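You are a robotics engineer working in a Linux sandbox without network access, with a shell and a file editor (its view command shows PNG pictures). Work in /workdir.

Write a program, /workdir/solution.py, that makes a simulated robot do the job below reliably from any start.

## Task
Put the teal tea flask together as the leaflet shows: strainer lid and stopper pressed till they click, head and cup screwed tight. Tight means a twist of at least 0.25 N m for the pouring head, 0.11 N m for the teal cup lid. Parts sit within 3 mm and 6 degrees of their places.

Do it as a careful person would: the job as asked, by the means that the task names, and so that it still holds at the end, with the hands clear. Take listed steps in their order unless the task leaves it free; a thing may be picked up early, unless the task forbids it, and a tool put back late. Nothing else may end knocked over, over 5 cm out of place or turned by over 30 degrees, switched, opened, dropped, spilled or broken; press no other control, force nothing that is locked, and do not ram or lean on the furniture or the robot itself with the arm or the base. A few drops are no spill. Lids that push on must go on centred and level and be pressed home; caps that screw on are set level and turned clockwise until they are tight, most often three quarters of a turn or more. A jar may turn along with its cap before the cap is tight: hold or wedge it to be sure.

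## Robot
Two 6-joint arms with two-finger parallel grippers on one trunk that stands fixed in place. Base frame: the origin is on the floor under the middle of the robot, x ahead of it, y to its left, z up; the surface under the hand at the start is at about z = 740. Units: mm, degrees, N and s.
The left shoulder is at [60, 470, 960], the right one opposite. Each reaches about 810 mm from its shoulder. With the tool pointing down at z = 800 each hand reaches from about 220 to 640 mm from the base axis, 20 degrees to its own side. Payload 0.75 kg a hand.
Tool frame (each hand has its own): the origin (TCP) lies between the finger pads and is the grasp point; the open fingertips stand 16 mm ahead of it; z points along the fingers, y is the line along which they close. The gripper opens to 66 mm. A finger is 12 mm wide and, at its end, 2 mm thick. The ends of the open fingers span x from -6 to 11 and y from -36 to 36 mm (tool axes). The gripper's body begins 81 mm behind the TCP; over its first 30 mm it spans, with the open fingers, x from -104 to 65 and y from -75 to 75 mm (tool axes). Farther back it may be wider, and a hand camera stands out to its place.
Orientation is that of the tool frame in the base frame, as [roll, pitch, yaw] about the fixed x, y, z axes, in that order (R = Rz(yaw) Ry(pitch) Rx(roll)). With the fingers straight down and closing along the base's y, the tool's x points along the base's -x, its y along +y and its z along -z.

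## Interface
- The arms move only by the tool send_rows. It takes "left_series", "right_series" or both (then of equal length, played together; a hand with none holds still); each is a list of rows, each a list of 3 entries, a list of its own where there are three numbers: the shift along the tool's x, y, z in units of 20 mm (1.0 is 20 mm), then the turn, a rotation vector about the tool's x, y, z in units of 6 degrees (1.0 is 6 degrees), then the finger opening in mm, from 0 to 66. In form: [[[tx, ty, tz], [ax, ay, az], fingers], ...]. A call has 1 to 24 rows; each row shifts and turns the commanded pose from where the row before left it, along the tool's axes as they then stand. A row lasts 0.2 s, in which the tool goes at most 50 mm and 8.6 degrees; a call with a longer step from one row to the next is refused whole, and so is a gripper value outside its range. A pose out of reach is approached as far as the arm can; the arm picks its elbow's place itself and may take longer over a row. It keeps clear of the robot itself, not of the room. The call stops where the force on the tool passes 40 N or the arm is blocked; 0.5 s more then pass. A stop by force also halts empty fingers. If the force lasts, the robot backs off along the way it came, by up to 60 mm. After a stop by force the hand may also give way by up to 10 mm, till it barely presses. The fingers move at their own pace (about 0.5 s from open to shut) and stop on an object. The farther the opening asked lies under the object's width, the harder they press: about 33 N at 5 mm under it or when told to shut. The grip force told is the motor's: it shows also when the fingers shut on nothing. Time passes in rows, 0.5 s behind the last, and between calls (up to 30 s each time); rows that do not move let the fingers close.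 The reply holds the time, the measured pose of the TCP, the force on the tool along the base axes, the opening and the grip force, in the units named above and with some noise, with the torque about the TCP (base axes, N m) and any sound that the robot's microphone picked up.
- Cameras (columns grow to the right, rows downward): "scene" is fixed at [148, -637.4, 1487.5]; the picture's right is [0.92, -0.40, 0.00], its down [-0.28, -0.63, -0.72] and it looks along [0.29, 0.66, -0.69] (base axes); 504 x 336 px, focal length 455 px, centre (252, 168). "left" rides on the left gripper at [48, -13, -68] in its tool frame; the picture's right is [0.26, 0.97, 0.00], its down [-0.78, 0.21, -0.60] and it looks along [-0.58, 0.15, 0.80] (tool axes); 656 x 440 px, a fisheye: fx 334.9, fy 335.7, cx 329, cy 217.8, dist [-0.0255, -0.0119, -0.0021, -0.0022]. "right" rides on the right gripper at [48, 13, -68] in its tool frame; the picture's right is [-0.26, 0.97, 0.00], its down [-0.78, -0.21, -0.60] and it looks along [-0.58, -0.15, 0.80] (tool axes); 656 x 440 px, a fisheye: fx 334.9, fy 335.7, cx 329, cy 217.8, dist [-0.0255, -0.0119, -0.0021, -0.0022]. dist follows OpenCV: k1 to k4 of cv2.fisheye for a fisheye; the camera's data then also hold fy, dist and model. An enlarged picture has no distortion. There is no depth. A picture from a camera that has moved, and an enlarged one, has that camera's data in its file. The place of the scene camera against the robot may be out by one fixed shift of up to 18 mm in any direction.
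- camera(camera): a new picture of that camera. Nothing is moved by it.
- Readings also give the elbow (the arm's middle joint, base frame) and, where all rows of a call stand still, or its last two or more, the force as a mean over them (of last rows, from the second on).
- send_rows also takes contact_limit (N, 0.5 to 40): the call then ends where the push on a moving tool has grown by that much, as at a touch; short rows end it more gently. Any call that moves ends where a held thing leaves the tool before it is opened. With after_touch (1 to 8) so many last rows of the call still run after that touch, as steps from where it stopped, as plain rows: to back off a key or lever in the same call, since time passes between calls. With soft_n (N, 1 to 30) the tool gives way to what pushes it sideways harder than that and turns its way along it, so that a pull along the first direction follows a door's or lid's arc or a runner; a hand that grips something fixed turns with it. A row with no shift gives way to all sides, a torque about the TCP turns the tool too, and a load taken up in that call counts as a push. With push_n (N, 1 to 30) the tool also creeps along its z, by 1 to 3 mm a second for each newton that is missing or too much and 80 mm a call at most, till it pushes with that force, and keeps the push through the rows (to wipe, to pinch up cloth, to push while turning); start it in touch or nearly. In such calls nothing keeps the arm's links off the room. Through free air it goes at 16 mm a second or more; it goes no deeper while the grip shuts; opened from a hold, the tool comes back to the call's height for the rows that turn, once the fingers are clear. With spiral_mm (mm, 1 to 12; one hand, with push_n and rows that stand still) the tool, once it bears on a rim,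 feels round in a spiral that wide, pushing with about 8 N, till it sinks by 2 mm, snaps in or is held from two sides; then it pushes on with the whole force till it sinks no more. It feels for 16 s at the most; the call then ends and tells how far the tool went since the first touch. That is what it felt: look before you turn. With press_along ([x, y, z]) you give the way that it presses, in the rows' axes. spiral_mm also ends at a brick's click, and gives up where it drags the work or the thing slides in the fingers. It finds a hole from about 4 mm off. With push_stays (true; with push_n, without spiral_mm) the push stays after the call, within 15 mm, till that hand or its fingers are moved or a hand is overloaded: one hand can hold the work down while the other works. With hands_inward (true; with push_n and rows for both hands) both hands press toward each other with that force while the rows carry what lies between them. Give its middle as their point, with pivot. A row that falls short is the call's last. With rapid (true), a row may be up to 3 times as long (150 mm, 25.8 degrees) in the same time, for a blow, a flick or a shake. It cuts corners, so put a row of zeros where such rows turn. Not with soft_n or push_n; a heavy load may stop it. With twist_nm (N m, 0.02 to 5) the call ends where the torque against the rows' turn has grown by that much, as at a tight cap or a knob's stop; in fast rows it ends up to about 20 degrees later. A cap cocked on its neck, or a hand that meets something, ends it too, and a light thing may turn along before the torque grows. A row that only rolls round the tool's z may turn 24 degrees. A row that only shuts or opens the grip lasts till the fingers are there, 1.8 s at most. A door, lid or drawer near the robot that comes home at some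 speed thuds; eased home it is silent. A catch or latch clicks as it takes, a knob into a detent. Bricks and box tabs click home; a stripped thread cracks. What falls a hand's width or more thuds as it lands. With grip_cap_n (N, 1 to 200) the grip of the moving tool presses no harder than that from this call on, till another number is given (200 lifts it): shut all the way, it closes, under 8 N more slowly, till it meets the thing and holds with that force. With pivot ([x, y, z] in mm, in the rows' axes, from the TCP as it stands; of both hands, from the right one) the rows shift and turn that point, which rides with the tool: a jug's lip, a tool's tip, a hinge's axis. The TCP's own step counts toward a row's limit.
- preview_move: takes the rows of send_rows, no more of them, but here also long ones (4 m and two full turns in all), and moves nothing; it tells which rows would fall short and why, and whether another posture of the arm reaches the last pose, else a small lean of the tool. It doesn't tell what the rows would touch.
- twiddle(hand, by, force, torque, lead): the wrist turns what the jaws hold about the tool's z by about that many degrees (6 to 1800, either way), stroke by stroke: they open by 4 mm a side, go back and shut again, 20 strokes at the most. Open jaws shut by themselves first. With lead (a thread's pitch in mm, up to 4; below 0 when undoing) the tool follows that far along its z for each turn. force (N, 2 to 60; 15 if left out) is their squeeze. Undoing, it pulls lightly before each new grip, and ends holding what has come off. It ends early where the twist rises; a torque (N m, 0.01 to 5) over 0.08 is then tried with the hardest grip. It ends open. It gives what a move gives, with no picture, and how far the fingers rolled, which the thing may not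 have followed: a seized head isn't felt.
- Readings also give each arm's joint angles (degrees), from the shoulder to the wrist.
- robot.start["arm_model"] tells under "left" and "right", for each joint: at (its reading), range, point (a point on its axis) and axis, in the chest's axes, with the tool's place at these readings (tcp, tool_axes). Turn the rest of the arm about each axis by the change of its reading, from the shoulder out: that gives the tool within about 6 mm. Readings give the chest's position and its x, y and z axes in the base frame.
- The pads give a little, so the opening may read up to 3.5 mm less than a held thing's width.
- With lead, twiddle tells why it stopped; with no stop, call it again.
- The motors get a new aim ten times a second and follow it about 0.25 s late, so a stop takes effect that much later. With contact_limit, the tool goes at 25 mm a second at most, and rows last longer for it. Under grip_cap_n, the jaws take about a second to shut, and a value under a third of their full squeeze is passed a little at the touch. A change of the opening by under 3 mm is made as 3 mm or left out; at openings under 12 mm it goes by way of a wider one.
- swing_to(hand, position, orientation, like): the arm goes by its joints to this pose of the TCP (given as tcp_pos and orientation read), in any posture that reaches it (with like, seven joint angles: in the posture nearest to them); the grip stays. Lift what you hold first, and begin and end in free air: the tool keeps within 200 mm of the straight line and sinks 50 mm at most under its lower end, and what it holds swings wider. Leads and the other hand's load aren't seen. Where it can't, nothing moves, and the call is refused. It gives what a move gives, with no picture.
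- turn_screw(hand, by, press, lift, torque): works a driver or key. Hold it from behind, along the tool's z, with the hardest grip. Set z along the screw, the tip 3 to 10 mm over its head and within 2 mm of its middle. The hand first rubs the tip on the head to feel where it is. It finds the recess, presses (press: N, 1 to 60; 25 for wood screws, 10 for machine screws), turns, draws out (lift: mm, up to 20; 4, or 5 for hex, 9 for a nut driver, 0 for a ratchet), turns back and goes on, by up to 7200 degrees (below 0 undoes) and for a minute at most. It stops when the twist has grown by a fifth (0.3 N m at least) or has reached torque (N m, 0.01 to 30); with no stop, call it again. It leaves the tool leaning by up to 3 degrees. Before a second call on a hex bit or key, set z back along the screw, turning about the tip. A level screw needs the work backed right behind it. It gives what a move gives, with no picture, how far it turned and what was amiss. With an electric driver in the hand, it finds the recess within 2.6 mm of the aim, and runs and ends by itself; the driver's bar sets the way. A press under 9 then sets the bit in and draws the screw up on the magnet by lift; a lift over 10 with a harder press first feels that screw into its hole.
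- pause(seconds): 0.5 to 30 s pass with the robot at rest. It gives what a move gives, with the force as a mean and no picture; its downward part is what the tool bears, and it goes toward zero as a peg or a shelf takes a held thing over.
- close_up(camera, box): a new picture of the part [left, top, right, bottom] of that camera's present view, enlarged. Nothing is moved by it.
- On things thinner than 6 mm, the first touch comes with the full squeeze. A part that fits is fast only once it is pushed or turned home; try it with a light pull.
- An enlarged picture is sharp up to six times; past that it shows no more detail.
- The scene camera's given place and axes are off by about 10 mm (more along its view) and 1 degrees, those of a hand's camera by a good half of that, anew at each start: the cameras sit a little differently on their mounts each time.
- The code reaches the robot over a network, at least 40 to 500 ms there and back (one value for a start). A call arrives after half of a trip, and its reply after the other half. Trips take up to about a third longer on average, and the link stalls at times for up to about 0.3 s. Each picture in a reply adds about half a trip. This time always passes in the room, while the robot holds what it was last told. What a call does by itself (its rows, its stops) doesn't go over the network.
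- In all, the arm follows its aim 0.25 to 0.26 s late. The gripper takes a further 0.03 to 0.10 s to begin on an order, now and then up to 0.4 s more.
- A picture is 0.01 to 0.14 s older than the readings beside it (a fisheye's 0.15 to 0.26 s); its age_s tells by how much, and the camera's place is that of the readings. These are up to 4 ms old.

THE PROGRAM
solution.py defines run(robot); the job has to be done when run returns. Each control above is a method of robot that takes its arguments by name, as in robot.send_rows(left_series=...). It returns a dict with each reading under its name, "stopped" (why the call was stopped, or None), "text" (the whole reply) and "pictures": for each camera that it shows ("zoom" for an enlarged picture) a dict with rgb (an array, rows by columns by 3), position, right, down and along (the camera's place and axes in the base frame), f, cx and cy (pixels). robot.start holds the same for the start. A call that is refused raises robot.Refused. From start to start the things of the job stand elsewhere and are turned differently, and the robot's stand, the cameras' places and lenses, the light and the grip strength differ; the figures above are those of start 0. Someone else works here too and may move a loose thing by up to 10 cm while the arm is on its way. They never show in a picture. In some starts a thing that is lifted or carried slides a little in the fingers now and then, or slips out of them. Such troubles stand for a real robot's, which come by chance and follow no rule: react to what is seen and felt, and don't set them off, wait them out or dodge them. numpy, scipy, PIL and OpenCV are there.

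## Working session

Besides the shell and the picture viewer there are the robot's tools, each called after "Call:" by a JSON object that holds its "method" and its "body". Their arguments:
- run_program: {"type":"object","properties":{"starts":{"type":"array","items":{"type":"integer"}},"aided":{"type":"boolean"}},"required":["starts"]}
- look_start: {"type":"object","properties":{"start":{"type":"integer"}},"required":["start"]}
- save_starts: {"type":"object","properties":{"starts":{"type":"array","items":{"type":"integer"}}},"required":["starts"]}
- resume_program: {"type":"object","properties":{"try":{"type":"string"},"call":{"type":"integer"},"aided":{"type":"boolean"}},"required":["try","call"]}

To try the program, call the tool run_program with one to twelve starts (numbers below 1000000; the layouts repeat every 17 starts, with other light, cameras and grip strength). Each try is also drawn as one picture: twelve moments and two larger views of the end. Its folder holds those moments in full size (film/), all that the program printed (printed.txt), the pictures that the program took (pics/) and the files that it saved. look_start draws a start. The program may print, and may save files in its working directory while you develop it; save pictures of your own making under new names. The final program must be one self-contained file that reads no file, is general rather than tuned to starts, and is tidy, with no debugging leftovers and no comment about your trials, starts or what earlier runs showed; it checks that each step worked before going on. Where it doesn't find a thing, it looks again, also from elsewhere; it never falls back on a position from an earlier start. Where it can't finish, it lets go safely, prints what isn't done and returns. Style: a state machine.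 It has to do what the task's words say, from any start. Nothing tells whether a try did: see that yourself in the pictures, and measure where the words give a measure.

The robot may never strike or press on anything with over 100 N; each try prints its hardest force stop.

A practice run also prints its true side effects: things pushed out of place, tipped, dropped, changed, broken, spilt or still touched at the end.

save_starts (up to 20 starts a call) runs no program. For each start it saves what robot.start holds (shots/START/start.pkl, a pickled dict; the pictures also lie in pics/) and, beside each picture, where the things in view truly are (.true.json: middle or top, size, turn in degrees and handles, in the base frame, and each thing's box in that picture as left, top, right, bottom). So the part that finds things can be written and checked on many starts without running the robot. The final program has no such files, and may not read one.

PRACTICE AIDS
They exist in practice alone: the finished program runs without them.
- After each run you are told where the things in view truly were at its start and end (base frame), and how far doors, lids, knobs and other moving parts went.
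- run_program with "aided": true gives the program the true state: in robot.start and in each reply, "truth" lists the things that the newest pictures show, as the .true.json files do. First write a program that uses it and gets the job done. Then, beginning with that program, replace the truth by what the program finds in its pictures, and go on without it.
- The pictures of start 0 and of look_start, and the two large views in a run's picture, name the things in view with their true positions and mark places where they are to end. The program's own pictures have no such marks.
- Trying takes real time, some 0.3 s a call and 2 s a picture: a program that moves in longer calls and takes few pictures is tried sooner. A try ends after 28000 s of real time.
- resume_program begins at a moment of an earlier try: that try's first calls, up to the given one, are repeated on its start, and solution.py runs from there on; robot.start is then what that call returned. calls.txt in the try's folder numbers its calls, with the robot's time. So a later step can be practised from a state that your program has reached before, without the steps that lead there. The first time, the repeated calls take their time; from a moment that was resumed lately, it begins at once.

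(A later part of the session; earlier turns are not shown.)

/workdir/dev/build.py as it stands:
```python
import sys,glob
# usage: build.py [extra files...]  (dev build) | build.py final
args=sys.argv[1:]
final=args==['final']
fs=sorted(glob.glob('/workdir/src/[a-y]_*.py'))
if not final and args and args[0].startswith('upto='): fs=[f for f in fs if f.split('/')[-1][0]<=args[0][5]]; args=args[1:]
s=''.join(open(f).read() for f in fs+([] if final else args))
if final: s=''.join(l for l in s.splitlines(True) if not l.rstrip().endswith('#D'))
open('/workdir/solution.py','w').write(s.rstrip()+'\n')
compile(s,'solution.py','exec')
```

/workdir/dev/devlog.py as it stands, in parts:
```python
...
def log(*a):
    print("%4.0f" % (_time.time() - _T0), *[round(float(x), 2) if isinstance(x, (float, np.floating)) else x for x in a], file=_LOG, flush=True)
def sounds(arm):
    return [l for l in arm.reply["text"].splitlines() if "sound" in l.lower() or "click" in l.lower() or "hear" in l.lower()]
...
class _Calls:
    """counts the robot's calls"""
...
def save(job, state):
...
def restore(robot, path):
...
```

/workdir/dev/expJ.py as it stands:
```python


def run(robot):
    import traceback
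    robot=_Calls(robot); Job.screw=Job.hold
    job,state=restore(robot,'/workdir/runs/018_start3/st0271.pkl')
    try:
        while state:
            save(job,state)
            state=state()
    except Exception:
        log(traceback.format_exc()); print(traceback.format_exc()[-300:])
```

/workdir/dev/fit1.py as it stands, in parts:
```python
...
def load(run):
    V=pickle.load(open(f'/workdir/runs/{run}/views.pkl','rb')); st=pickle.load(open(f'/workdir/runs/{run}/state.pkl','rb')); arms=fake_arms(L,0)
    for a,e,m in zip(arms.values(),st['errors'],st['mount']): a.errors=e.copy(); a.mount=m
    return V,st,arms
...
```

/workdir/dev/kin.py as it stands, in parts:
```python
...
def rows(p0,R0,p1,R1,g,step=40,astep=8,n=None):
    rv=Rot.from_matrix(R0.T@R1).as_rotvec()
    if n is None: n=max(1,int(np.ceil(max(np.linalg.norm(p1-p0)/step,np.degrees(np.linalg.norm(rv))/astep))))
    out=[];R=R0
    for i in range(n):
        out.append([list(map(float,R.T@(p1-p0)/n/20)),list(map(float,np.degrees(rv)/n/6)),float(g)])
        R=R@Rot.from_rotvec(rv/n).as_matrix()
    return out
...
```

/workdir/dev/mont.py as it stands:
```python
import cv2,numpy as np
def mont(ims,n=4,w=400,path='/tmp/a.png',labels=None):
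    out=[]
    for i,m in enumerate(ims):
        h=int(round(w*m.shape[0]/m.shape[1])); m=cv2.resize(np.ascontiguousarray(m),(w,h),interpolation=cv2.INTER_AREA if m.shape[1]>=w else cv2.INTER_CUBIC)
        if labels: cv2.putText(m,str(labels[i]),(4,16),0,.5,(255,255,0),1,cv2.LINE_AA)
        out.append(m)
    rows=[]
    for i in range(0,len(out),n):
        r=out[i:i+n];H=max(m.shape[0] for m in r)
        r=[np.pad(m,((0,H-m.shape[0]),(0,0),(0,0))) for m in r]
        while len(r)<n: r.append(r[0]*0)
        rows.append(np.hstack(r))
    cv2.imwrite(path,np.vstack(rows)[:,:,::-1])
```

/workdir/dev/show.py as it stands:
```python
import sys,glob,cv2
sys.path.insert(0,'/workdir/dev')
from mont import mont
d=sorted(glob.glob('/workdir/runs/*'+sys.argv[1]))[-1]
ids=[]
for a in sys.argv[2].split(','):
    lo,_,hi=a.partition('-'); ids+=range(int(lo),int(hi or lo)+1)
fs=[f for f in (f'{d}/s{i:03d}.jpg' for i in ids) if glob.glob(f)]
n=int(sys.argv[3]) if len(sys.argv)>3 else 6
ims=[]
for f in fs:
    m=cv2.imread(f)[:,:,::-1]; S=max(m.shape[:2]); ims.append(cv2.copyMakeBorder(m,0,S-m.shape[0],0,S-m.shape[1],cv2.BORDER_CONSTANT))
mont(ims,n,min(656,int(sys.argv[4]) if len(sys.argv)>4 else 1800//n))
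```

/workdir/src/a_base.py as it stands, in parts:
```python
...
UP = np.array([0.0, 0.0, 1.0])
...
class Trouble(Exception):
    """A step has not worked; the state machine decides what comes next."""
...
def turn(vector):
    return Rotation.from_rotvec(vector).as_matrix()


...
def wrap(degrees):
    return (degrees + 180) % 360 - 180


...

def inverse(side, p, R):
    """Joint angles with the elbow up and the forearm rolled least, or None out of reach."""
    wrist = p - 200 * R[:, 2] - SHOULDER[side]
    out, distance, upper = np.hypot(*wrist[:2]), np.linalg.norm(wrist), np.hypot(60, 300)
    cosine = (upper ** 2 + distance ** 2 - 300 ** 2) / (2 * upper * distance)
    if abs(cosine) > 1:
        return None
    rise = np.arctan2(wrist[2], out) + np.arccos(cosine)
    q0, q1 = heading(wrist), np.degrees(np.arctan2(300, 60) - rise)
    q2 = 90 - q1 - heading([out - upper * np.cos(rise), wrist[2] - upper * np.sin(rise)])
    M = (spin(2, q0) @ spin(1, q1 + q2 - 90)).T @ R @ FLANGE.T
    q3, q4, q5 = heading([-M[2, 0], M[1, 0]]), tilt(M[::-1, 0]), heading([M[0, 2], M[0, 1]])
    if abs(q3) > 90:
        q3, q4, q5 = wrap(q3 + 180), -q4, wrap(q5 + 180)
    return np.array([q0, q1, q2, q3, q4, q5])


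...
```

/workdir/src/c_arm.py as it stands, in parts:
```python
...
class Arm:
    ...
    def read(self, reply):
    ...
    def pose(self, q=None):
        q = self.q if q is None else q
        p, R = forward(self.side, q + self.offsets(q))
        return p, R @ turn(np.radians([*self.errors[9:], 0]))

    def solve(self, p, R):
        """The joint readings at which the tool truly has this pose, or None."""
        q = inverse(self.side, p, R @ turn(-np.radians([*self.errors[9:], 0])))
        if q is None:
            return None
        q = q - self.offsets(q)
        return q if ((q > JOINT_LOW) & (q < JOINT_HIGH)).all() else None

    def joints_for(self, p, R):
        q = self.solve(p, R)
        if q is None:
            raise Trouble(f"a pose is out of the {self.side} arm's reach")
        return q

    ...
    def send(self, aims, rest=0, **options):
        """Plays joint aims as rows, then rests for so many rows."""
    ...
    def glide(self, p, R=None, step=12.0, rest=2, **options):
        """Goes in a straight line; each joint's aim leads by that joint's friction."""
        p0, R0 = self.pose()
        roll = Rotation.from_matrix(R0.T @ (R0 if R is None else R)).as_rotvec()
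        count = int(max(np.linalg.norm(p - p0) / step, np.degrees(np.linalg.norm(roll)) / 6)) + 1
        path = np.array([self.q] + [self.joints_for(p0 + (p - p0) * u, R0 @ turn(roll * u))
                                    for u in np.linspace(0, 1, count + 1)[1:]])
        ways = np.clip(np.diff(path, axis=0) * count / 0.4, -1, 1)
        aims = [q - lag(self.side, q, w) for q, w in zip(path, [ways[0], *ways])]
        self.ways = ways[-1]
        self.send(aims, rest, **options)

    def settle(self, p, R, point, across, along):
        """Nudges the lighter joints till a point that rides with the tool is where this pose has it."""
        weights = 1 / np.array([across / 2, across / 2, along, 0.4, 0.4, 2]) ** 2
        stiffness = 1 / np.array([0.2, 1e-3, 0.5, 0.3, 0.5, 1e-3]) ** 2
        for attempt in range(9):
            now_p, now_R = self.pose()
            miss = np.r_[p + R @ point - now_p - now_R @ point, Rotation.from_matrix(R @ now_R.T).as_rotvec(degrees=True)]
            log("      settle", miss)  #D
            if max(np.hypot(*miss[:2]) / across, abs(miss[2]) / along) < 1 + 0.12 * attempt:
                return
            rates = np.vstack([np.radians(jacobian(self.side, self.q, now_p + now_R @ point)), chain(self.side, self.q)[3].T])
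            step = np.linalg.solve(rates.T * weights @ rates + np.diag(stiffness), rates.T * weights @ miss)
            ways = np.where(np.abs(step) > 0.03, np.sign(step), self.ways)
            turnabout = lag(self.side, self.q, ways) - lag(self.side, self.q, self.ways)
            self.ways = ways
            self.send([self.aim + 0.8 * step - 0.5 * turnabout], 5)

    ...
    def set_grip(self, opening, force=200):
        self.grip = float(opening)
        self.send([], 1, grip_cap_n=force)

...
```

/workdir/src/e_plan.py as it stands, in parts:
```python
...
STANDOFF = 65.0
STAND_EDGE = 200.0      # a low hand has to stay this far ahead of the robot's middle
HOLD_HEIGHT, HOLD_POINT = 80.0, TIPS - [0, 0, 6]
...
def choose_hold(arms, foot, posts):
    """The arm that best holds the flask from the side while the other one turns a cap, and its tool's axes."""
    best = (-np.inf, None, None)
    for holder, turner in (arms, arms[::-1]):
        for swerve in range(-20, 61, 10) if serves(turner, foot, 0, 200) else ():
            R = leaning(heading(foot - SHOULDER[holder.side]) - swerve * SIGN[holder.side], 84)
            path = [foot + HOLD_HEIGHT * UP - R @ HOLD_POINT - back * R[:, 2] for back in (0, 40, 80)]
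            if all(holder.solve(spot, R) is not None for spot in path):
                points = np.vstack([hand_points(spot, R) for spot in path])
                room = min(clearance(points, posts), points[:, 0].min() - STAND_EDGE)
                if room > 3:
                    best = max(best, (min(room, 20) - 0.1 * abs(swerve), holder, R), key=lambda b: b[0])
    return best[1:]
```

```bash
cd /workdir && cut -c1-220 runs/020_start3/log.txt | grep -v "chest\|elbow"; cat runs/020_start3/calls.txt | tail -16| tr '\n' ';'; ls runs/020_start3 runs/020_start3/film
```

```text
   1 -- call 271 hold
  12       [pic 1] 0.73
  12    holder sees left -115.33 [ 0.29 -0.04 -1.08] [ 0. -0.  1.] 0.73
  16       settle [-3.63 -0.11  1.96 -1.38  0.87 -0.52]
  19       settle [-3.95  0.44  5.81 -1.82  0.78 -0.79]
  20       settle [-4.56  0.77 10.05 -2.57  0.94 -1.15]
  24       settle [-5.45  1.93 14.63 -3.94  0.88 -1.71]
  29       settle [-5.81  2.56 15.42 -5.24  0.85 -1.83]
  35       settle [-7.47  4.36 15.65 -6.65  1.45 -2.38]
  39    STOP left t: 497.3
left_tcp_pos: [292.0, 21.6, 816.0]
left_orientation: [-160.3, 77.4, 90.3]
left_contact_force: [1.1, -1.4, -0.4]
left_mean force: [-13.24, 17.25, 34.73]
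left_torque: [0.17, -0.04, 0.01]
left_gripper_width: 65.9
left_grasp_force: 0.3
left_joint angles: [41.6, 46.7, 0.0, 105.6, 103.8, 69.5, -148.2]
right_tcp_pos: [294.5, -437.7, 1033.1]
right_orientation: [-176.3, 2.1, -176.5]
right_contact_force: [0.4, 0.3, -0.3]
right_mean force: [1.47, 0.32, -0.31]
right_torque: [-0.08, 0.01, -0.03]
right_gripper_width: 57.0
right_grasp_force: 0.0
right_joint angles: [11.2, -24.1, 0.0, 119.0, -4.0, 83.5, 8.2]
left joints allow a turn about the tool's z of: [20.0, -320.0]
stops so far: 1, the hardest at 46 N
stopped in row 3 (left hand): the force on the tool passed its limit at 46 N (the readings are from after the stop); the commanded pose is now the measured one
  39 Traceback (most recent call last):
  File "solution.py", line 1289, in run
    state=state()
  File "solution.py", line 1159, in hold
    arm.settle(p, R, TIPS, 1.2, 3)
    ~~~~~~~~~~^^^^^^^^^^^^^^^^^^^^
  File "solution.py", line 567, in settle
    self.send([self.aim + 0.8 * step - 0.5 * turnabout], 5)
    ~~~~~~~~~^^^^^^^^^^^^^^^^^^^^^^^^^^^^^^^^^^^^^^^^^^^^^^
  File "solution.py", line 518, in send
    self.check_stop()
    ~~~~~~~~~~~~~~~^^
  File "solution.py", line 524, in check_stop
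    raise Stopped(f"the {self.side} arm was stopped: {self.reply['stopped']}")
<run_path>.Stopped: the left arm was stopped: stopped in row 3 (left hand): the force on the tool passed its limit at 46 N (the readings are from after the stop); the commanded pose is now the measured one

271 466.2 s close_up;272 468.5 s send_rows;273 470.6 s swing_to;274 472.3 s send_rows;275 474.6 s swing_to;276 475.6 s send_rows;277 478.5 s swing_to;278 482.3 s send_rows;279 482.5 s close_up;280 486.3 s send_rows;281 488.3 s send_rows;282 490.3 s send_rows;283 492.2 s send_rows;284 494.2 s send_rows;285 496.1 s send_rows;286 497.3 s send_rows;runs/020_start3:
calls.txt
film
film.png
log.txt
pics
printed.txt
s001.jpg
solution.py
st0271.pkl
views.pkl

runs/020_start3/film:
00_466s.png
01_466s.png
02_466s.png
03_492s.png
04_492s.png
05_492s.png
06_492s.png
07_492s.png
08_492s.png
09_497s.png
10_497s.png
11_497s.png
```

View /workdir/runs/020_start3/film.png

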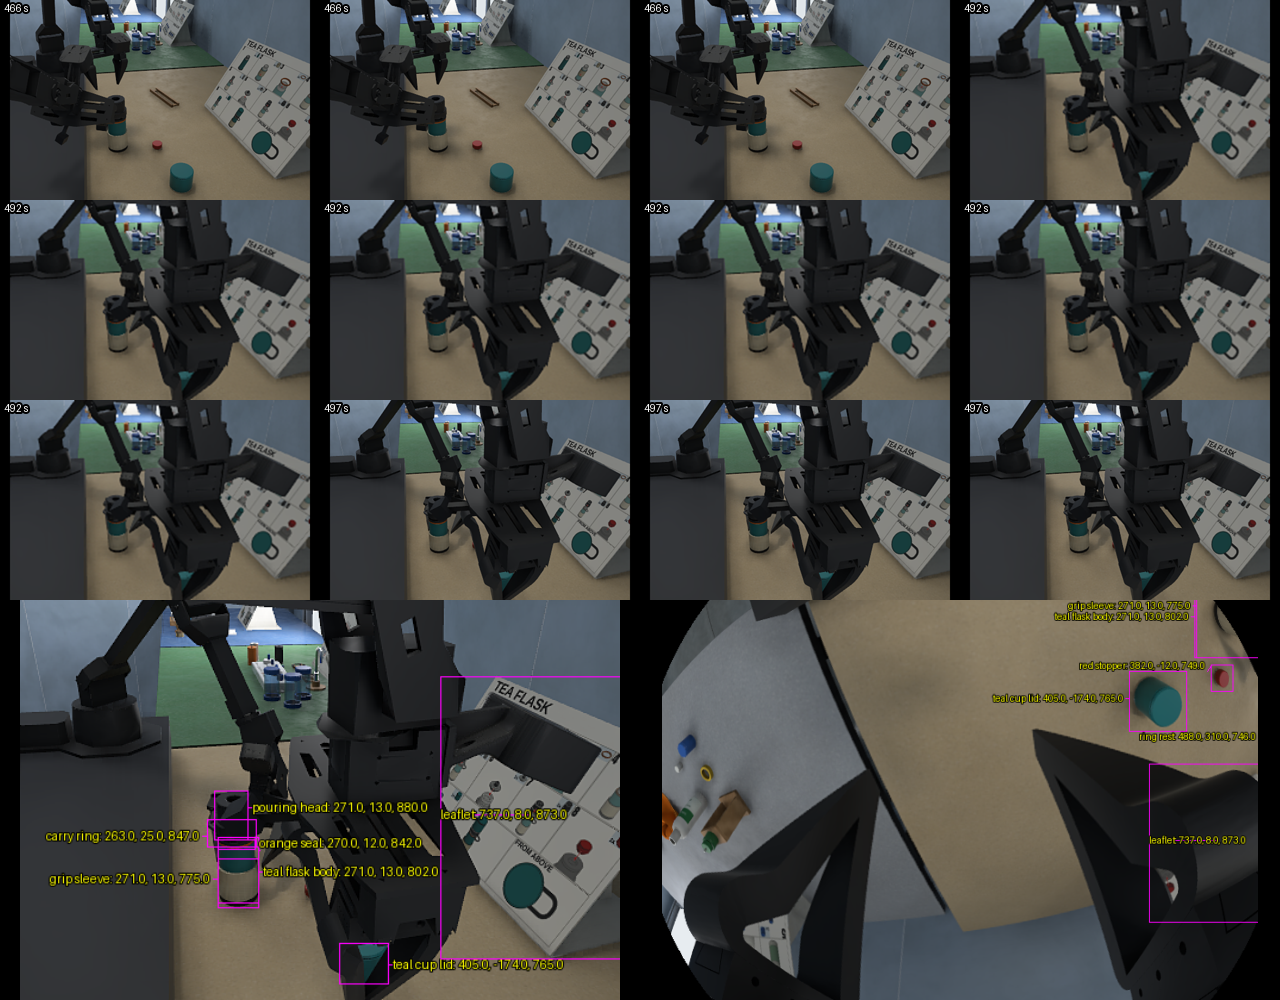

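```bash
cd /workdir && python3 - <<'E'
s=open('/workdir/src/a_base.py').read()
s=s.replace('''def inverse(side, p, R):
    """Joint angles with the elbow up and the forearm rolled least, or None out of reach."""''','''def inverse(side, p, R, roll):
    """Joint angles with the elbow up and the forearm nearest to this roll, or None out of reach."""''')
s=s.replace("    if abs(q3) > 90:\n","    if abs(wrap(q3 - roll)) > 90:\n")
open('/workdir/src/a_base.py','w').write(s)
s=open('/workdir/src/c_arm.py').read()
s=s.replace("def solve(self, p, R):","def solve(self, p, R, roll=0.0):").replace("turn(-np.radians([*self.errors[9:], 0])))\n","turn(-np.radians([*self.errors[9:], 0])), roll)\n")
s=s.replace('''    def joints_for(self, p, R):
        q = self.solve(p, R)''','''    def joints_for(self, p, R, roll=0.0):
        q = self.solve(p, R, roll)''')
s=s.replace('''        path = np.array([self.q] + [self.joints_for(p0 + (p - p0) * u, R0 @ turn(roll * u))
                                    for u in np.linspace(0, 1, count + 1)[1:]])
''','''        path = [self.q]
        for share in np.linspace(0, 1, count + 1)[1:]:
            path.append(self.joints_for(p0 + (p - p0) * share, R0 @ turn(roll * share), path[-1][3]))
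''')
s=s.replace('''            if max(np.hypot(*miss[:2]) / across, abs(miss[2]) / along) < 1 + 0.12 * attempt:
                return
''','''            if max(np.hypot(*miss[:2]) / across, abs(miss[2]) / along) < 1 + 0.12 * attempt:
                return
            if np.linalg.norm(miss[:3]) > max(14 - 2 * attempt, 6):
                break
''').replace("for attempt in range(9):","for attempt in range(14):")
s=s.replace('''            self.send([self.aim + 0.8 * step - 0.5 * turnabout], 5)
''','''            self.send([self.aim + 0.8 * step - 0.5 * turnabout], 5)
        raise Trouble(f"the {self.side} hand doesn't get to its place")
''')
open('/workdir/src/c_arm.py','w').write(s)
s=open('/workdir/src/e_plan.py').read()
s=s.replace("STAND_EDGE = 200.0","STAND_EDGE = 195.0").replace("range(-20, 61, 10)","range(-20, 41, 5)").replace("min(room, 20) - 0.1 * abs(swerve)","min(room, 16) - 0.25 * abs(swerve)")
open('/workdir/src/e_plan.py','w').write(s)
E
python3 dev/build.py dev/devlog.py dev/expJ.py
```

```text
(no output)
```

Call:
{"method": "resume_program", "body": {"try": "018_start3", "call": 271}}

```text
start 3: the program ran to its end; ended at 760 s after 101 calls; force stops 0; side effects: none; picture: runs/021_start3/film.png
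truly, at the start (base frame, mm): teal flask body middle [503.0, -98.0, 802.0], turned 137.0 degrees; grip sleeve middle [306.0, 143.0, 765.0], turned 79.0 degrees; orange seal middle [505.0, 257.0, 754.0], turned -72.0 degrees; carry ring middle [474.0, 352.0, 755.0], turned 108.0 degrees; leaf basket middle [378.0, -97.0, 770.0], turned 15.0 degrees; strainer lid middle [424.0, 143.0, 750.0], turned 48.0 degrees; pouring head middle [470.0, 34.0, 764.0], turned 165.0 degrees; red stopper middle [382.0, -12.0, 749.0], turned 107.0 degrees; teal cup lid middle [405.0, -174.0, 765.0], turned -23.0 degrees; ring rest middle [488.0, 310.0, 746.0], turned -72.0 degrees; leaflet middle [737.0, 8.0, 873.0], turned -86.0 degrees
truly, at the end (base frame, mm): teal flask body middle [267.0, 17.0, 802.0], turned 166.0 degrees; grip sleeve middle [267.0, 17.0, 775.0], turned 42.0 degrees; carry ring middle [259.0, 29.0, 847.0], turned 124.0 degrees; strainer lid middle [267.0, 17.0, 879.0], turned 23.0 degrees; pouring head middle [267.0, 17.0, 878.0], turned -110.0 degrees; red stopper middle [267.0, 17.0, 905.0], turned 72.0 degrees; teal cup lid middle [267.0, 17.0, 901.0], turned 5.0 degrees; ring rest middle [488.0, 310.0, 746.0], turned -72.0 degrees
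 100 * R[:, 2] + 110 * UP, R))
    ~~~~~~~~~^^^^^^^^^^^^^^^^^^^^^^^^^^^^^^^^^^^^^^^^^^^^^^^^^
  File "solution.py", line 536, in swing
    raise Trouble(f"the {self.side} arm refused a move: {refusal}") from None
<run_path>.Trouble: the right arm refused a move: it found no way there; nothing moved
```

```bash
cd /workdir && cut -c1-250 runs/021_start3/log.txt | grep -v "chest\|elbow\|^left_\|^right_\|\[pic"
```

```text
   1 -- call 271 hold
  12    holder sees left -105.33 [-0.05 -0.17 -0.85] [-0. -0.  1.] 0.75
  17       settle [-1.41 -0.16 -3.71  0.2   0.04  0.4 ]
  23       settle [-1.1   0.28 -2.23 -0.13 -0.09  0.36]
  29    holding 51.3 [-1.25  1.61  3.64] [-42.58  45.96 113.12  63.25 -74.16 -21.5 ]
  29 -- call 282 turn_cap
  54    cap [  0.58   1.34 117.15] [0. 0. 1.] 0.93
  68       settle [-1.36 -1.44 -2.38 -0.11  0.22  0.08]
  77       settle [ 1.02 -0.09  0.8   0.21 -0.22  0.16]
  86       settle [ 0.19  1.09  1.35  0.52 -0.03  0.12]
  95       settle [-0.17 -0.31  1.95  0.12  0.04  0.15]
  95 -- call 290 twist
 683 ['fingers rolled: 37.0', 'strokes: 1', 'stopped: the grip shut on nothing'] [ 3.67 -1.65 21.54] [67.68 40.12 55.12 -3.41 84.46 94.9 ] 51.3
 734 -- call 304 inspect
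 737    inspect [267.27  20.65 740.7 ] 0.83 [  0.32   0.01 114.09] 0.16 0.93
 737 -- call 306 choose
 737 == red stopper
 737 -- call 306 take
 738    grip red stopper left room 23 yaw -30 pitch 0
 747    note red stopper score 0.95 [-0.04 -0.19 -0.1  -0.03 -0.12] [382.46 -10.4  739.87] 0.17
 750       settle [-1.01  0.66 -2.35  0.16  0.23 -0.13]
 753       settle [-0.98  0.85 -3.35  0.32  0.33 -0.1 ]
 754       settle [ 0.67 -0.16 -0.43  0.19  0.01 -0.15]
 755    gripped 28.6 22.4 [ 2.67  0.25 26.43] [-0.   -0.01 -1.  ]
 758 -- call 319 aim
 765    held 0.95 [ 1.12  0.15 24.54] [ 0.   -0.01 -1.  ] 28.6
 767    note flask body score 0.82 [ 0.18  0.41  3.06 -0.46 -0.43] [267.7   18.57 743.75] 0.27
 773    held 0.95 [ 1.31  0.09 24.44] [-0.   -0.01 -1.  ] 28.6
 776       settle [-0.75  1.27 -3.52  0.4  -0.03 -0.07]
 778       settle [-0.01  0.29 -1.32  0.2  -0.1  -0.03]
 778 -- call 330 insert
 782    lowered 152.0 [ 0.33 -0.41  3.14] 0.45 [-1.01  1.79  0.73] 28.6 []
 782 -- call 331 press
 786    press 6 [  0.67   0.41 153.17] 0.22 [ 1.07 -2.36 11.68] 28.6 []
 789    press 12 [  0.61   0.75 152.97] 0.19 [ 1.41 -3.21 17.59] 28.6 []
 793    press 18 [  0.94   1.2  152.06] 0.32 [ 3.21 -5.64 21.96] 28.6 ['heard: snap']
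 793 t: 694.5
left joints allow a turn about the tool's z of: [170.0, -170.0]
 800 -- call 337 inspect
 804    inspect [267.53  19.51 742.86] 0.69 [ -0.44  -0.41 152.6 ] 0.56 0.96
 804 -- call 339 choose
 804 == cup lid
 804 -- call 339 take
 805    grip cup lid right room 114 yaw 40 pitch 0
 814    note cup lid score 0.97 [ 0.01  0.44 -0.17  0.38  0.36] [ 403.84 -172.27  739.81] 0.39
 817       settle [-0.39  0.64 -1.89 -0.02  0.07  0.19]
 821       settle [-1.1  -1.02 -1.71  0.14  0.12  0.07]
 823       settle [-0.21 -0.64 -0.2   0.1   0.05  0.03]
 825    gripped 57.0 12.4 [ 4.04 -0.26 53.2 ] [-0. -0. -1.]
 828 -- call 352 aim
 839    held 0.94 [ 4.18 -0.16 53.12] [-0.01  0.   -1.  ] 57.0
 841    note flask body score 0.89 [ 0.17 -0.34  3.02  0.18  0.31] [267.3   19.51 744.42] 0.15
 851    held 0.97 [ 4.23 -0.17 53.11] [-0.01  0.   -1.  ] 57.0
 854       settle [ 0.2   0.03 -0.13 -0.07 -0.09  0.1 ]
 854 -- call 362 insert
 859    lowered 151.4 [ 0.51 -0.39  1.06] 0.11 [-3.23 -8.79 -2.44] 57.0 []
 869    lowered 130.0 [-0.06 -0.45  2.38] 0.12 [1.09 2.69 2.32] 57.0 []
 874 -- call 366 inspect
 879    inspect [267.54  20.64 740.28] 0.85 [  0.38  -0.05 135.3 ] 0.11 0.97
 879 -- call 368 hold
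 885 Traceback (most recent call last):
  File "solution.py", line 1293, in run
    state=state()
  File "solution.py", line 1157, in hold
    arm.swing(arm.joints_for(p - 100 * R[:, 2] + 110 * UP, R))
    ~~~~~~~~~^^^^^^^^^^^^^^^^^^^^^^^^^^^^^^^^^^^^^^^^^^^^^^^^^
  File "solution.py", line 536, in swing
    raise Trouble(f"the {self.side} arm refused a move: {refusal}") from None
<run_path>.Trouble: the right arm refused a move: it found no way there; nothing moved
```

```bash
cd /workdir && sed -n 288,294p runs/021_start3/calls.txt; ls runs/021_start3/film; python3 dev/show.py 021_start3 1-4 4 450
```

```text
288 501.2 s send_rows
289 503.1 s send_rows
290 505.1 s send_rows
291 567.6 s twiddle
292 567.9 s close_up
293 620.5 s twiddle
294 620.8 s close_up
00_466s.png
01_491s.png
02_491s.png
03_568s.png
04_621s.png
05_621s.png
06_655s.png
07_655s.png
08_690s.png
09_729s.png
10_729s.png
11_760s.png
```

View /tmp/a.png

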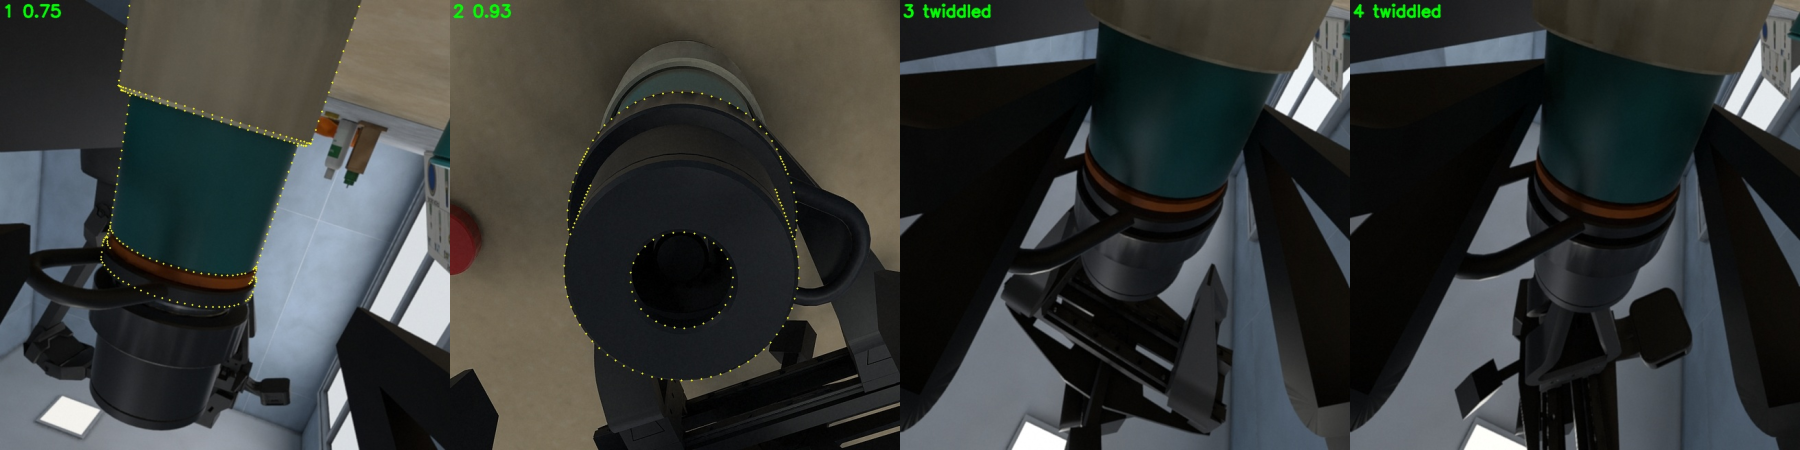

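View /workdir/runs/021_start3/film.png

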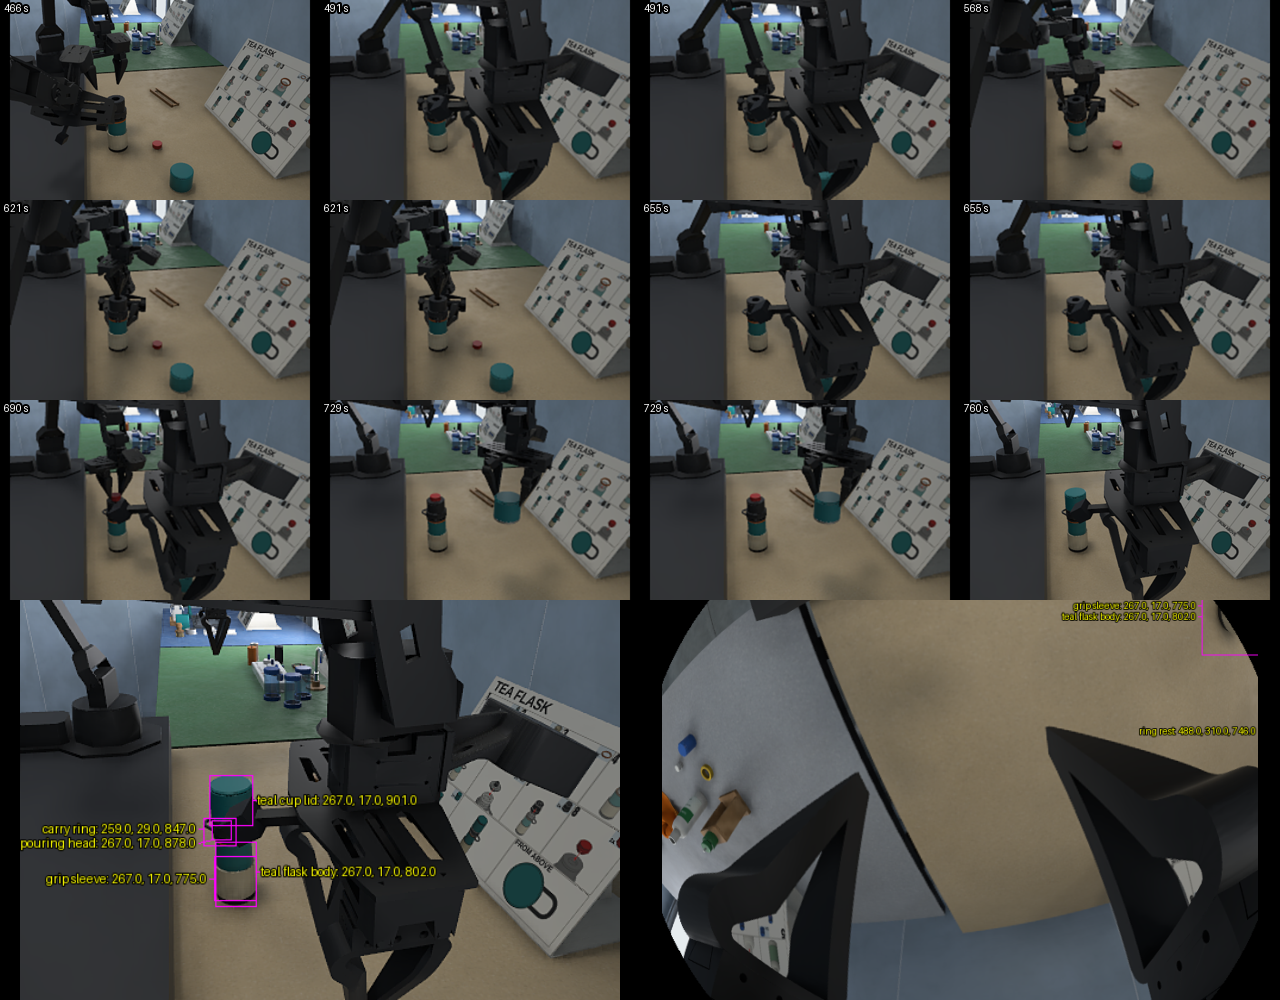

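```bash
cd /workdir && grep -A3 "call 290 twist" runs/021_start3/log.txt | cut -c1-400
cat > dev/expK.py <<'E'


def run(robot):
    robot=_Calls(robot)
    job,state=restore(robot,'/workdir/runs/021_start3/st0290.pkl')
    arm=job.arm; log(arm.q,arm.aim,arm.pose()[0],job.arms[0].pose()[0])
    for dz in (0,6,12):
      for sgn in (1,-1):
        r=robot.preview_move(right_series=[[[0,0,dz/20],[0,0,0],66]]+[[[0,0,0],[0,0,sgn*2.5],66]]*12)
        log(dz,sgn,r['text'][:900])
    arm.set_grip(0,20); log(arm.reply['text'])
    for k in range(6):
        arm.read(robot.send_rows(right_series=[[[0,0,0.1/20],[0,0,2],0]]*2+[[[0,0,0],[0,0,0],0]]*2))
        log(k,arm.q,arm.pose()[0],arm.force,arm.torque,arm.width,arm.reply['stopped'],arm.reply['t'])
E
python3 dev/build.py dev/devlog.py dev/expK.py
```

```text
  95 -- call 290 twist
 416 ['chest axes: [[1.0, 0.0, 0.0], [0.0, 1.0, 0.0], [0.0, 0.0, 1.0]]', 'fingers rolled: 223.0', 'strokes: 5'] [ 2.82  1.85 -2.7 ] [ 68.19  40.86  57.93  -3.6   80.95 148.3 ] 51.3
 419       [pic 3] twiddled
 683 ['fingers rolled: 37.0', 'strokes: 1', 'stopped: the grip shut on nothing'] [ 3.67 -1.65 21.54] [67.68 40.12 55.12 -3.41 84.46 94.9 ] 51.3
```

Call:
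{"method": "resume_program", "body": {"try": "021_start3", "call": 290}}

```text
start 3: the program ran to its end; ended at 518 s after 13 calls; force stops 0; side effects: tf body is still touched; tf head is still touched; tf carry is still touched; picture: runs/022_start3/film.png
truly, at the start (base frame, mm): teal flask body middle [503.0, -98.0, 802.0], turned 137.0 degrees; grip sleeve middle [306.0, 143.0, 765.0], turned 79.0 degrees; orange seal middle [505.0, 257.0, 754.0], turned -72.0 degrees; carry ring middle [474.0, 352.0, 755.0], turned 108.0 degrees; leaf basket middle [378.0, -97.0, 770.0], turned 15.0 degrees; strainer lid middle [424.0, 143.0, 750.0], turned 48.0 degrees; pouring head middle [470.0, 34.0, 764.0], turned 165.0 degrees; red stopper middle [382.0, -12.0, 749.0], turned 107.0 degrees; teal cup lid middle [405.0, -174.0, 765.0], turned -23.0 degrees; ring rest middle [488.0, 310.0, 746.0], turned -72.0 degrees; leaflet middle [737.0, 8.0, 873.0], turned -86.0 degrees
truly, at the end (base frame, mm): teal flask body middle [267.0, 17.0, 802.0], turned 164.0 degrees; grip sleeve middle [267.0, 17.0, 775.0], turned 41.0 degrees; orange seal middle [267.0, 18.0, 842.0], turned -94.0 degrees; carry ring middle [259.0, 29.0, 850.0], turned 124.0 degrees; strainer lid middle [268.0, 17.0, 879.0], turned 22.0 degrees; pouring head middle [267.0, 17.0, 879.0], turned 6.0 degrees; red stopper middle [382.0, -12.0, 749.0], turned 107.0 degrees; teal cup lid middle [405.0, -174.0, 765.0], turned -23.0 degrees; ring rest middle [488.0, 310.0, 746.0], turned -72.0 degrees
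```

```bash
cd /workdir && cut -c1-950 runs/022_start3/log.txt | grep -v "^chest\|elbow\|\[pic"
```

```text
  96 [68.65 39.45 59.95 -4.32 79.67 -1.4 ] [68.55 38.68 59.86 -4.13 79.47 -1.48] [268.45  21.06 905.19] [270.52  27.39 825.54]
  97 0 1 every row is in reach
  99 0 -1 right hand would fall short: row 13 (row 13: joint 6 at its end (1 is at the shoulder); short by 1.0 mm and 6.0 degrees; another posture of the arm reaches the last pose)
 100 6 1 every row is in reach
 101 6 -1 right hand would fall short: row 13 (row 13: joint 6 at its end (1 is at the shoulder); short by 1.0 mm and 6.0 degrees; another posture of the arm reaches the last pose)
 102 12 1 every row is in reach
 104 12 -1 right hand would fall short: row 13 (row 13: joint 6 at its end (1 is at the shoulder); short by 1.0 mm and 6.0 degrees; another posture of the arm reaches the last pose)
 112 t: 508.1
left_tcp_pos: [286.1, 28.9, 825.2]
left_orientation: [-153.3, 83.9, 104.6]
left_contact_force: [-0.5, 1.5, 5.0]
left_mean force: [-0.38, 1.02, 4.72]
left_torque: [0.14, -0.06, 0.03]
left_gripper_width: 51.3
left_grasp_force: 33.5
left_joint angles: [42.6, 46.2, 0.0, 112.9, -63.1, -74.4, 21.4]
right_tcp_pos: [268.7, 23.8, 904.8]
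right_orientation: [-175.8, 0.8, -109.2]
right_contact_force: [-1.5, -2.1, 1.0]
right_mean force: [-0.4, -0.69, 0.8]
right_torque: [0.09, -0.13, -0.02]
right_gripper_width: 48.6
right_grasp_force: 17.6
right_joint angles: [68.7, 39.5, 0.0, 60.0, -4.3, 79.6, -1.4]
right joints allow a turn about the tool's z of: [170.0, -170.0]
 120 0 [68.62 39.48 60.02 -4.29 79.68 22.  ] [268.47  20.66 904.57] [ 0.17 -0.71  0.88] [-0.16 -0.28  0.06] 48.6 None 509.7
 128 1 [68.6  39.5  60.04 -4.3  79.69 46.3 ] [268.66  20.39 904.28] [0.78 1.9  3.42] [-0.27  0.04  0.06] 48.6 None 511.2
 137 2 [68.58 39.51 60.06 -4.31 79.8  70.  ] [268.64  19.9  904.09] [ 0.25 -2.48  1.57] [-0.22  0.07  0.02] 48.6 None 512.8
 145 3 [68.53 39.49 60.13 -4.19 79.78 94.2 ] [268.65  19.69 903.92] [-0.34 -2.35  4.27] [-0.23  0.17  0.07] 48.6 None 514.3
 157 4 [ 68.55  39.5   60.13  -4.22  79.87 118.1 ] [268.4   19.4  903.82] [-3.01 -7.82  0.48] [-0.03  0.14  0.07] 48.6 None 515.9
 166 5 [ 68.57  39.52  60.13  -4.21  79.87 142.1 ] [268.21  19.49 903.64] [-0.77 -2.1   5.63] [-0.3   0.34  0.04] 48.6 None 517.4
```

```bash
cd /workdir
cat > dev/expK.py <<'E'


def run(robot):
    robot=_Calls(robot)
    job,state=restore(robot,'/workdir/runs/021_start3/st0290.pkl')
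    arm=job.arm; holder=job.arms[0]
    p,R=holder.pose(); holder.set_grip(66); holder.glide(p-11*UP,R,rest=3); holder.set_grip(0); log(holder.width,holder.pose()[0])
    def roll(deg,rate,grip,lead=3,rest=2,**kw):
        n=int(np.ceil(abs(deg)/rate)); rows=[[[0,0,lead*deg/360/n/20],[0,0,deg/n/6],grip]]*n+[[[0,0,0],[0,0,0],grip]]*rest
        for i in range(0,len(rows),24):
            arm.read(robot.send_rows(right_series=rows[i:i+24],**kw))
            log('roll',deg,'q6 %.1f'%arm.q[5],arm.pose()[0],arm.force,arm.torque,arm.width,arm.reply['right_grasp_force'],'H',arm.reply['left_torque'],arm.reply['stopped'],arm.reply['t'],sounds(arm))
            if arm.reply['stopped']: return True
    for k in range(4):
        roll(-155-arm.q[5],22,66,lead=0)
        arm.set_grip(0,12)
        roll(10,5,0,rest=0)
        hit=roll(155-arm.q[5],13,0,twist_nm=0.1,rest=0)
        if hit: break
        arm.set_grip(66)
    save(job,job.twist)
    for k in range(3): roll(1e-3,1,0,rest=2)
    arm.set_grip(0,30)
    for k in range(14):
        roll(2,2,0,rest=2)
E
python3 dev/build.py dev/devlog.py dev/expK.py
```

```text
(no output)
```

Call:
{"method": "resume_program", "body": {"try": "021_start3", "call": 290}}

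```text
start 3: the program ran to its end; ended at 571 s after 35 calls; force stops 0; side effects: tf body is still touched; tf head is still touched; picture: runs/023_start3/film.png
truly, at the start (base frame, mm): teal flask body middle [503.0, -98.0, 802.0], turned 137.0 degrees; grip sleeve middle [306.0, 143.0, 765.0], turned 79.0 degrees; orange seal middle [505.0, 257.0, 754.0], turned -72.0 degrees; carry ring middle [474.0, 352.0, 755.0], turned 108.0 degrees; leaf basket middle [378.0, -97.0, 770.0], turned 15.0 degrees; strainer lid middle [424.0, 143.0, 750.0], turned 48.0 degrees; pouring head middle [470.0, 34.0, 764.0], turned 165.0 degrees; red stopper middle [382.0, -12.0, 749.0], turned 107.0 degrees; teal cup lid middle [405.0, -174.0, 765.0], turned -23.0 degrees; ring rest middle [488.0, 310.0, 746.0], turned -72.0 degrees; leaflet middle [737.0, 8.0, 873.0], turned -86.0 degrees
truly, at the end (base frame, mm): teal flask body middle [266.0, 19.0, 802.0], turned 145.0 degrees; grip sleeve middle [266.0, 19.0, 775.0], turned 22.0 degrees; orange seal middle [266.0, 19.0, 843.0], turned -113.0 degrees; carry ring middle [262.0, 32.0, 848.0], turned 106.0 degrees; strainer lid middle [267.0, 19.0, 879.0], turned 3.0 degrees; pouring head middle [266.0, 19.0, 875.0], turned 128.0 degrees; red stopper middle [382.0, -12.0, 749.0], turned 107.0 degrees; teal cup lid middle [405.0, -174.0, 765.0], turned -23.0 degrees; ring rest middle [488.0, 310.0, 746.0], turned -72.0 degrees
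```

```bash
cd /workdir && cut -c1-350 runs/023_start3/log.txt
```

```text
  20 51.3 [270.41  27.25 817.92]
  28 roll -153.6 q6 -155.2 [268.36  20.76 904.22] [-1.84 -3.85 -0.13] [-0.08 -0.01 -0.03] 65.9 0.0 H [0.09, 0.17, -0.01] None 512.4 []
  42 roll 10 q6 -145.7 [268.84  20.63 904.22] [-2.3 -6.2 -0.1] [ 0.18 -0.02  0.06] 48.9 10.0 H [0.14, 0.15, -0.01] None 515.7 []
  69 roll 300.7 q6 154.9 [268.16  20.63 901.85] [ 0.  -0.2 -0.5] [-0.18  0.01  0.  ] 48.9 9.5 H [-0.03, 0.08, -0.07] None 521.3 []
  93 roll -310.4 q6 -154.8 [269.    21.47 901.79] [-0.03  0.38  1.01] [ 0.03 -0.08  0.02] 65.9 0.1 H [0.14, 0.08, -0.01] None 526.6 []
 107 roll 10 q6 -145.1 [270.11  20.47 901.59] [2.1 1.1 5.7] [0.05 0.05 0.06] 48.9 9.7 H [0.05, 0.04, 0.0] None 529.9 []
 141 roll 300.1 q6 154.8 [268.    21.54 898.42] [-0.2  3.4  2.3] [-0.13  0.01  0.03] 48.9 9.7 H [-0.03, 0.09, -0.15] None 535.5 []
 163 roll -310.1 q6 -154.4 [268.79  20.   897.36] [-1.65 -4.84 -0.66] [ 0.17 -0.01  0.01] 65.9 0.0 H [0.1, 0.04, -0.01] None 540.8 []
 182 roll 10 q6 -145.3 [268.97  19.61 897.23] [-1.3 -3.6  1.4] [-0.08 -0.01  0.06] 48.3 9.8 H [0.01, 0.12, 0.01] None 544.1 []
 196 roll 300.3 q6 -49.7 [269.02  18.07 896.91] [-3.6 -6.4 -0.7] [ 0.11 -0.14 -0.31] 48.6 10.5 H [0.16, -0.02, 0.36] stopped in row 10 (right hand): the torque grew by the amount asked; the commanded pose is now the measured one 546.7 []
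 196 -- call 307 twist
 200 roll 0.0 q6 -50.0 [269.11  18.07 897.02] [-2.49 -6.33 -1.07] [ 0.11 -0.08 -0.26] 48.3 9.0 H [0.2, -0.05, 0.3] None 548.1 []
 206 roll 0.0 q6 -50.1 [269.2   18.15 897.12] [-2.13 -5.97 -0.93] [ 0.06 -0.09 -0.2 ] 48.3 9.8 H [0.22, -0.09, 0.28] None 549.4 []
 211 roll 0.0 q6 -50.3 [269.32  18.21 897.09] [-2.01 -5.6  -0.69] [ 0.13 -0.13 -0.2 ] 48.3 9.5 H [0.09, -0.01, 0.19] None 550.8 []
 219 roll 2 q6 -50.4 [269.43  18.27 896.95] [2.74 6.03 6.06] [-0.31  0.13  0.2 ] 47.8 32.1 H [0.21, -0.02, -0.11] None 553.1 []
 225 roll 2 q6 -49.6 [269.23  18.42 896.93] [2.12 4.99 5.33] [-0.26  0.09  0.57] 47.8 32.1 H [0.15, 0.03, -0.39] None 554.5 []
 229 roll 2 q6 -47.3 [268.36  18.86 897.03] [1.24 3.45 4.61] [-0.17  0.08  0.51] 47.8 31.7 H [0.13, 0.07, -0.43] None 555.8 []
 234 roll 2 q6 -45.0 [267.45  19.15 897.07] [1.9  4.26 5.41] [-0.18  0.3   0.51] 47.8 32.5 H [0.13, 0.01, -0.37] None 557.2 []
 239 roll 2 q6 -43.1 [266.97  19.28 897.09] [0.78 2.38 4.95] [-0.24  0.2   0.51] 47.8 32.0 H [0.16, 0.04, -0.3] None 558.6 []
 244 roll 2 q6 -40.5 [266.58  19.66 897.  ] [0.62 2.01 2.19] [-0.15  0.07  0.29] 47.8 32.0 H [0.08, 0.04, -0.29] None 559.9 []
 249 roll 2 q6 -38.7 [266.99  19.58 896.99] [-0.66 -0.33  1.03] [ 0.21 -0.23  0.42] 47.8 31.9 H [0.16, 0.05, -0.34] None 561.3 []
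 255 roll 2 q6 -37.7 [266.96  19.44 897.  ] [-0.91 -2.24  0.5 ] [-0.09  0.07  0.65] 47.8 32.7 H [0.16, 0.01, -0.46] None 562.6 []
 260 roll 2 q6 -36.0 [266.76  19.56 897.03] [-0.07  0.69  1.9 ] [-0.09  0.06  0.72] 47.8 32.2 H [0.14, 0.05, -0.58] None 564.0 []
 265 roll 2 q6 -34.0 [266.54  19.58 897.02] [0.06 0.44 1.63] [-0.1   0.05  0.73] 47.8 32.0 H [0.13, 0.05, -0.61] None 565.3 []
 271 roll 2 q6 -32.0 [266.44  19.76 897.12] [-2.5  -5.49  0.09] [-0.05 -0.06  0.76] 47.8 32.4 H [0.14, 0.03, -0.64] None 566.7 []
 276 roll 2 q6 -29.9 [266.54  19.84 897.22] [-2.42 -5.04 -0.09] [-0.04 -0.04  0.73] 47.8 32.2 H [0.11, 0.05, -0.61] None 568.0 []
 282 roll 2 q6 -28.0 [266.56  20.06 897.11] [-0.29  1.12  0.03] [-0.07 -0.08  0.7 ] 47.8 32.4 H [0.03, 0.05, -0.69] None 569.4 []
 288 roll 2 q6 -25.6 [266.65  20.45 896.84] [-0.31  0.96  0.41] [-0.05 -0.06  0.62] 47.8 32.5 H [0.04, 0.06, -0.6] None 570.7 []
```

```bash
cd /workdir
grep -o "'heard[^]]*\]" runs/018_start3/log.txt | head -3; grep "^heard" runs/018_start3/log.txt | head -1 | cut -c300-900; python3 -c "
import pickle
L=pickle.load(open('dev/layouts.pkl','rb')); print(type(L),len(L)); print(L[0])"
```

```text
'heard: snap']
'heard', 'pictures']
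'heard: snap']
e', 'right_gripper_width', 'right_grasp_force', 'right_joint angles', 'right_elbow', "left joints allow a turn about the tool's z of", 'chest position', 'chest axes', 'heard', 'pictures']
<class 'dict'> 17
{'flask body': array([337.,  57., 740.]), 'grip sleeve': array([463., 205., 740.]), 'orange seal': array([350., 140., 752.]), 'carry ring': array([347.5060427 , 225.50883301, 752.        ]), 'leaf basket': array([549., -13., 740.]), 'strainer lid': array([515., 114., 740.]), 'pouring head': array([ 443., -157.,  740.]), 'red stopper': array([ 493., -246.,  740.]), 'cup lid': array([417., -57., 740.]), 'ring rest': array([348., 195., 740.]), 'leaflet': array([ 751., -153.,  740.])}
```

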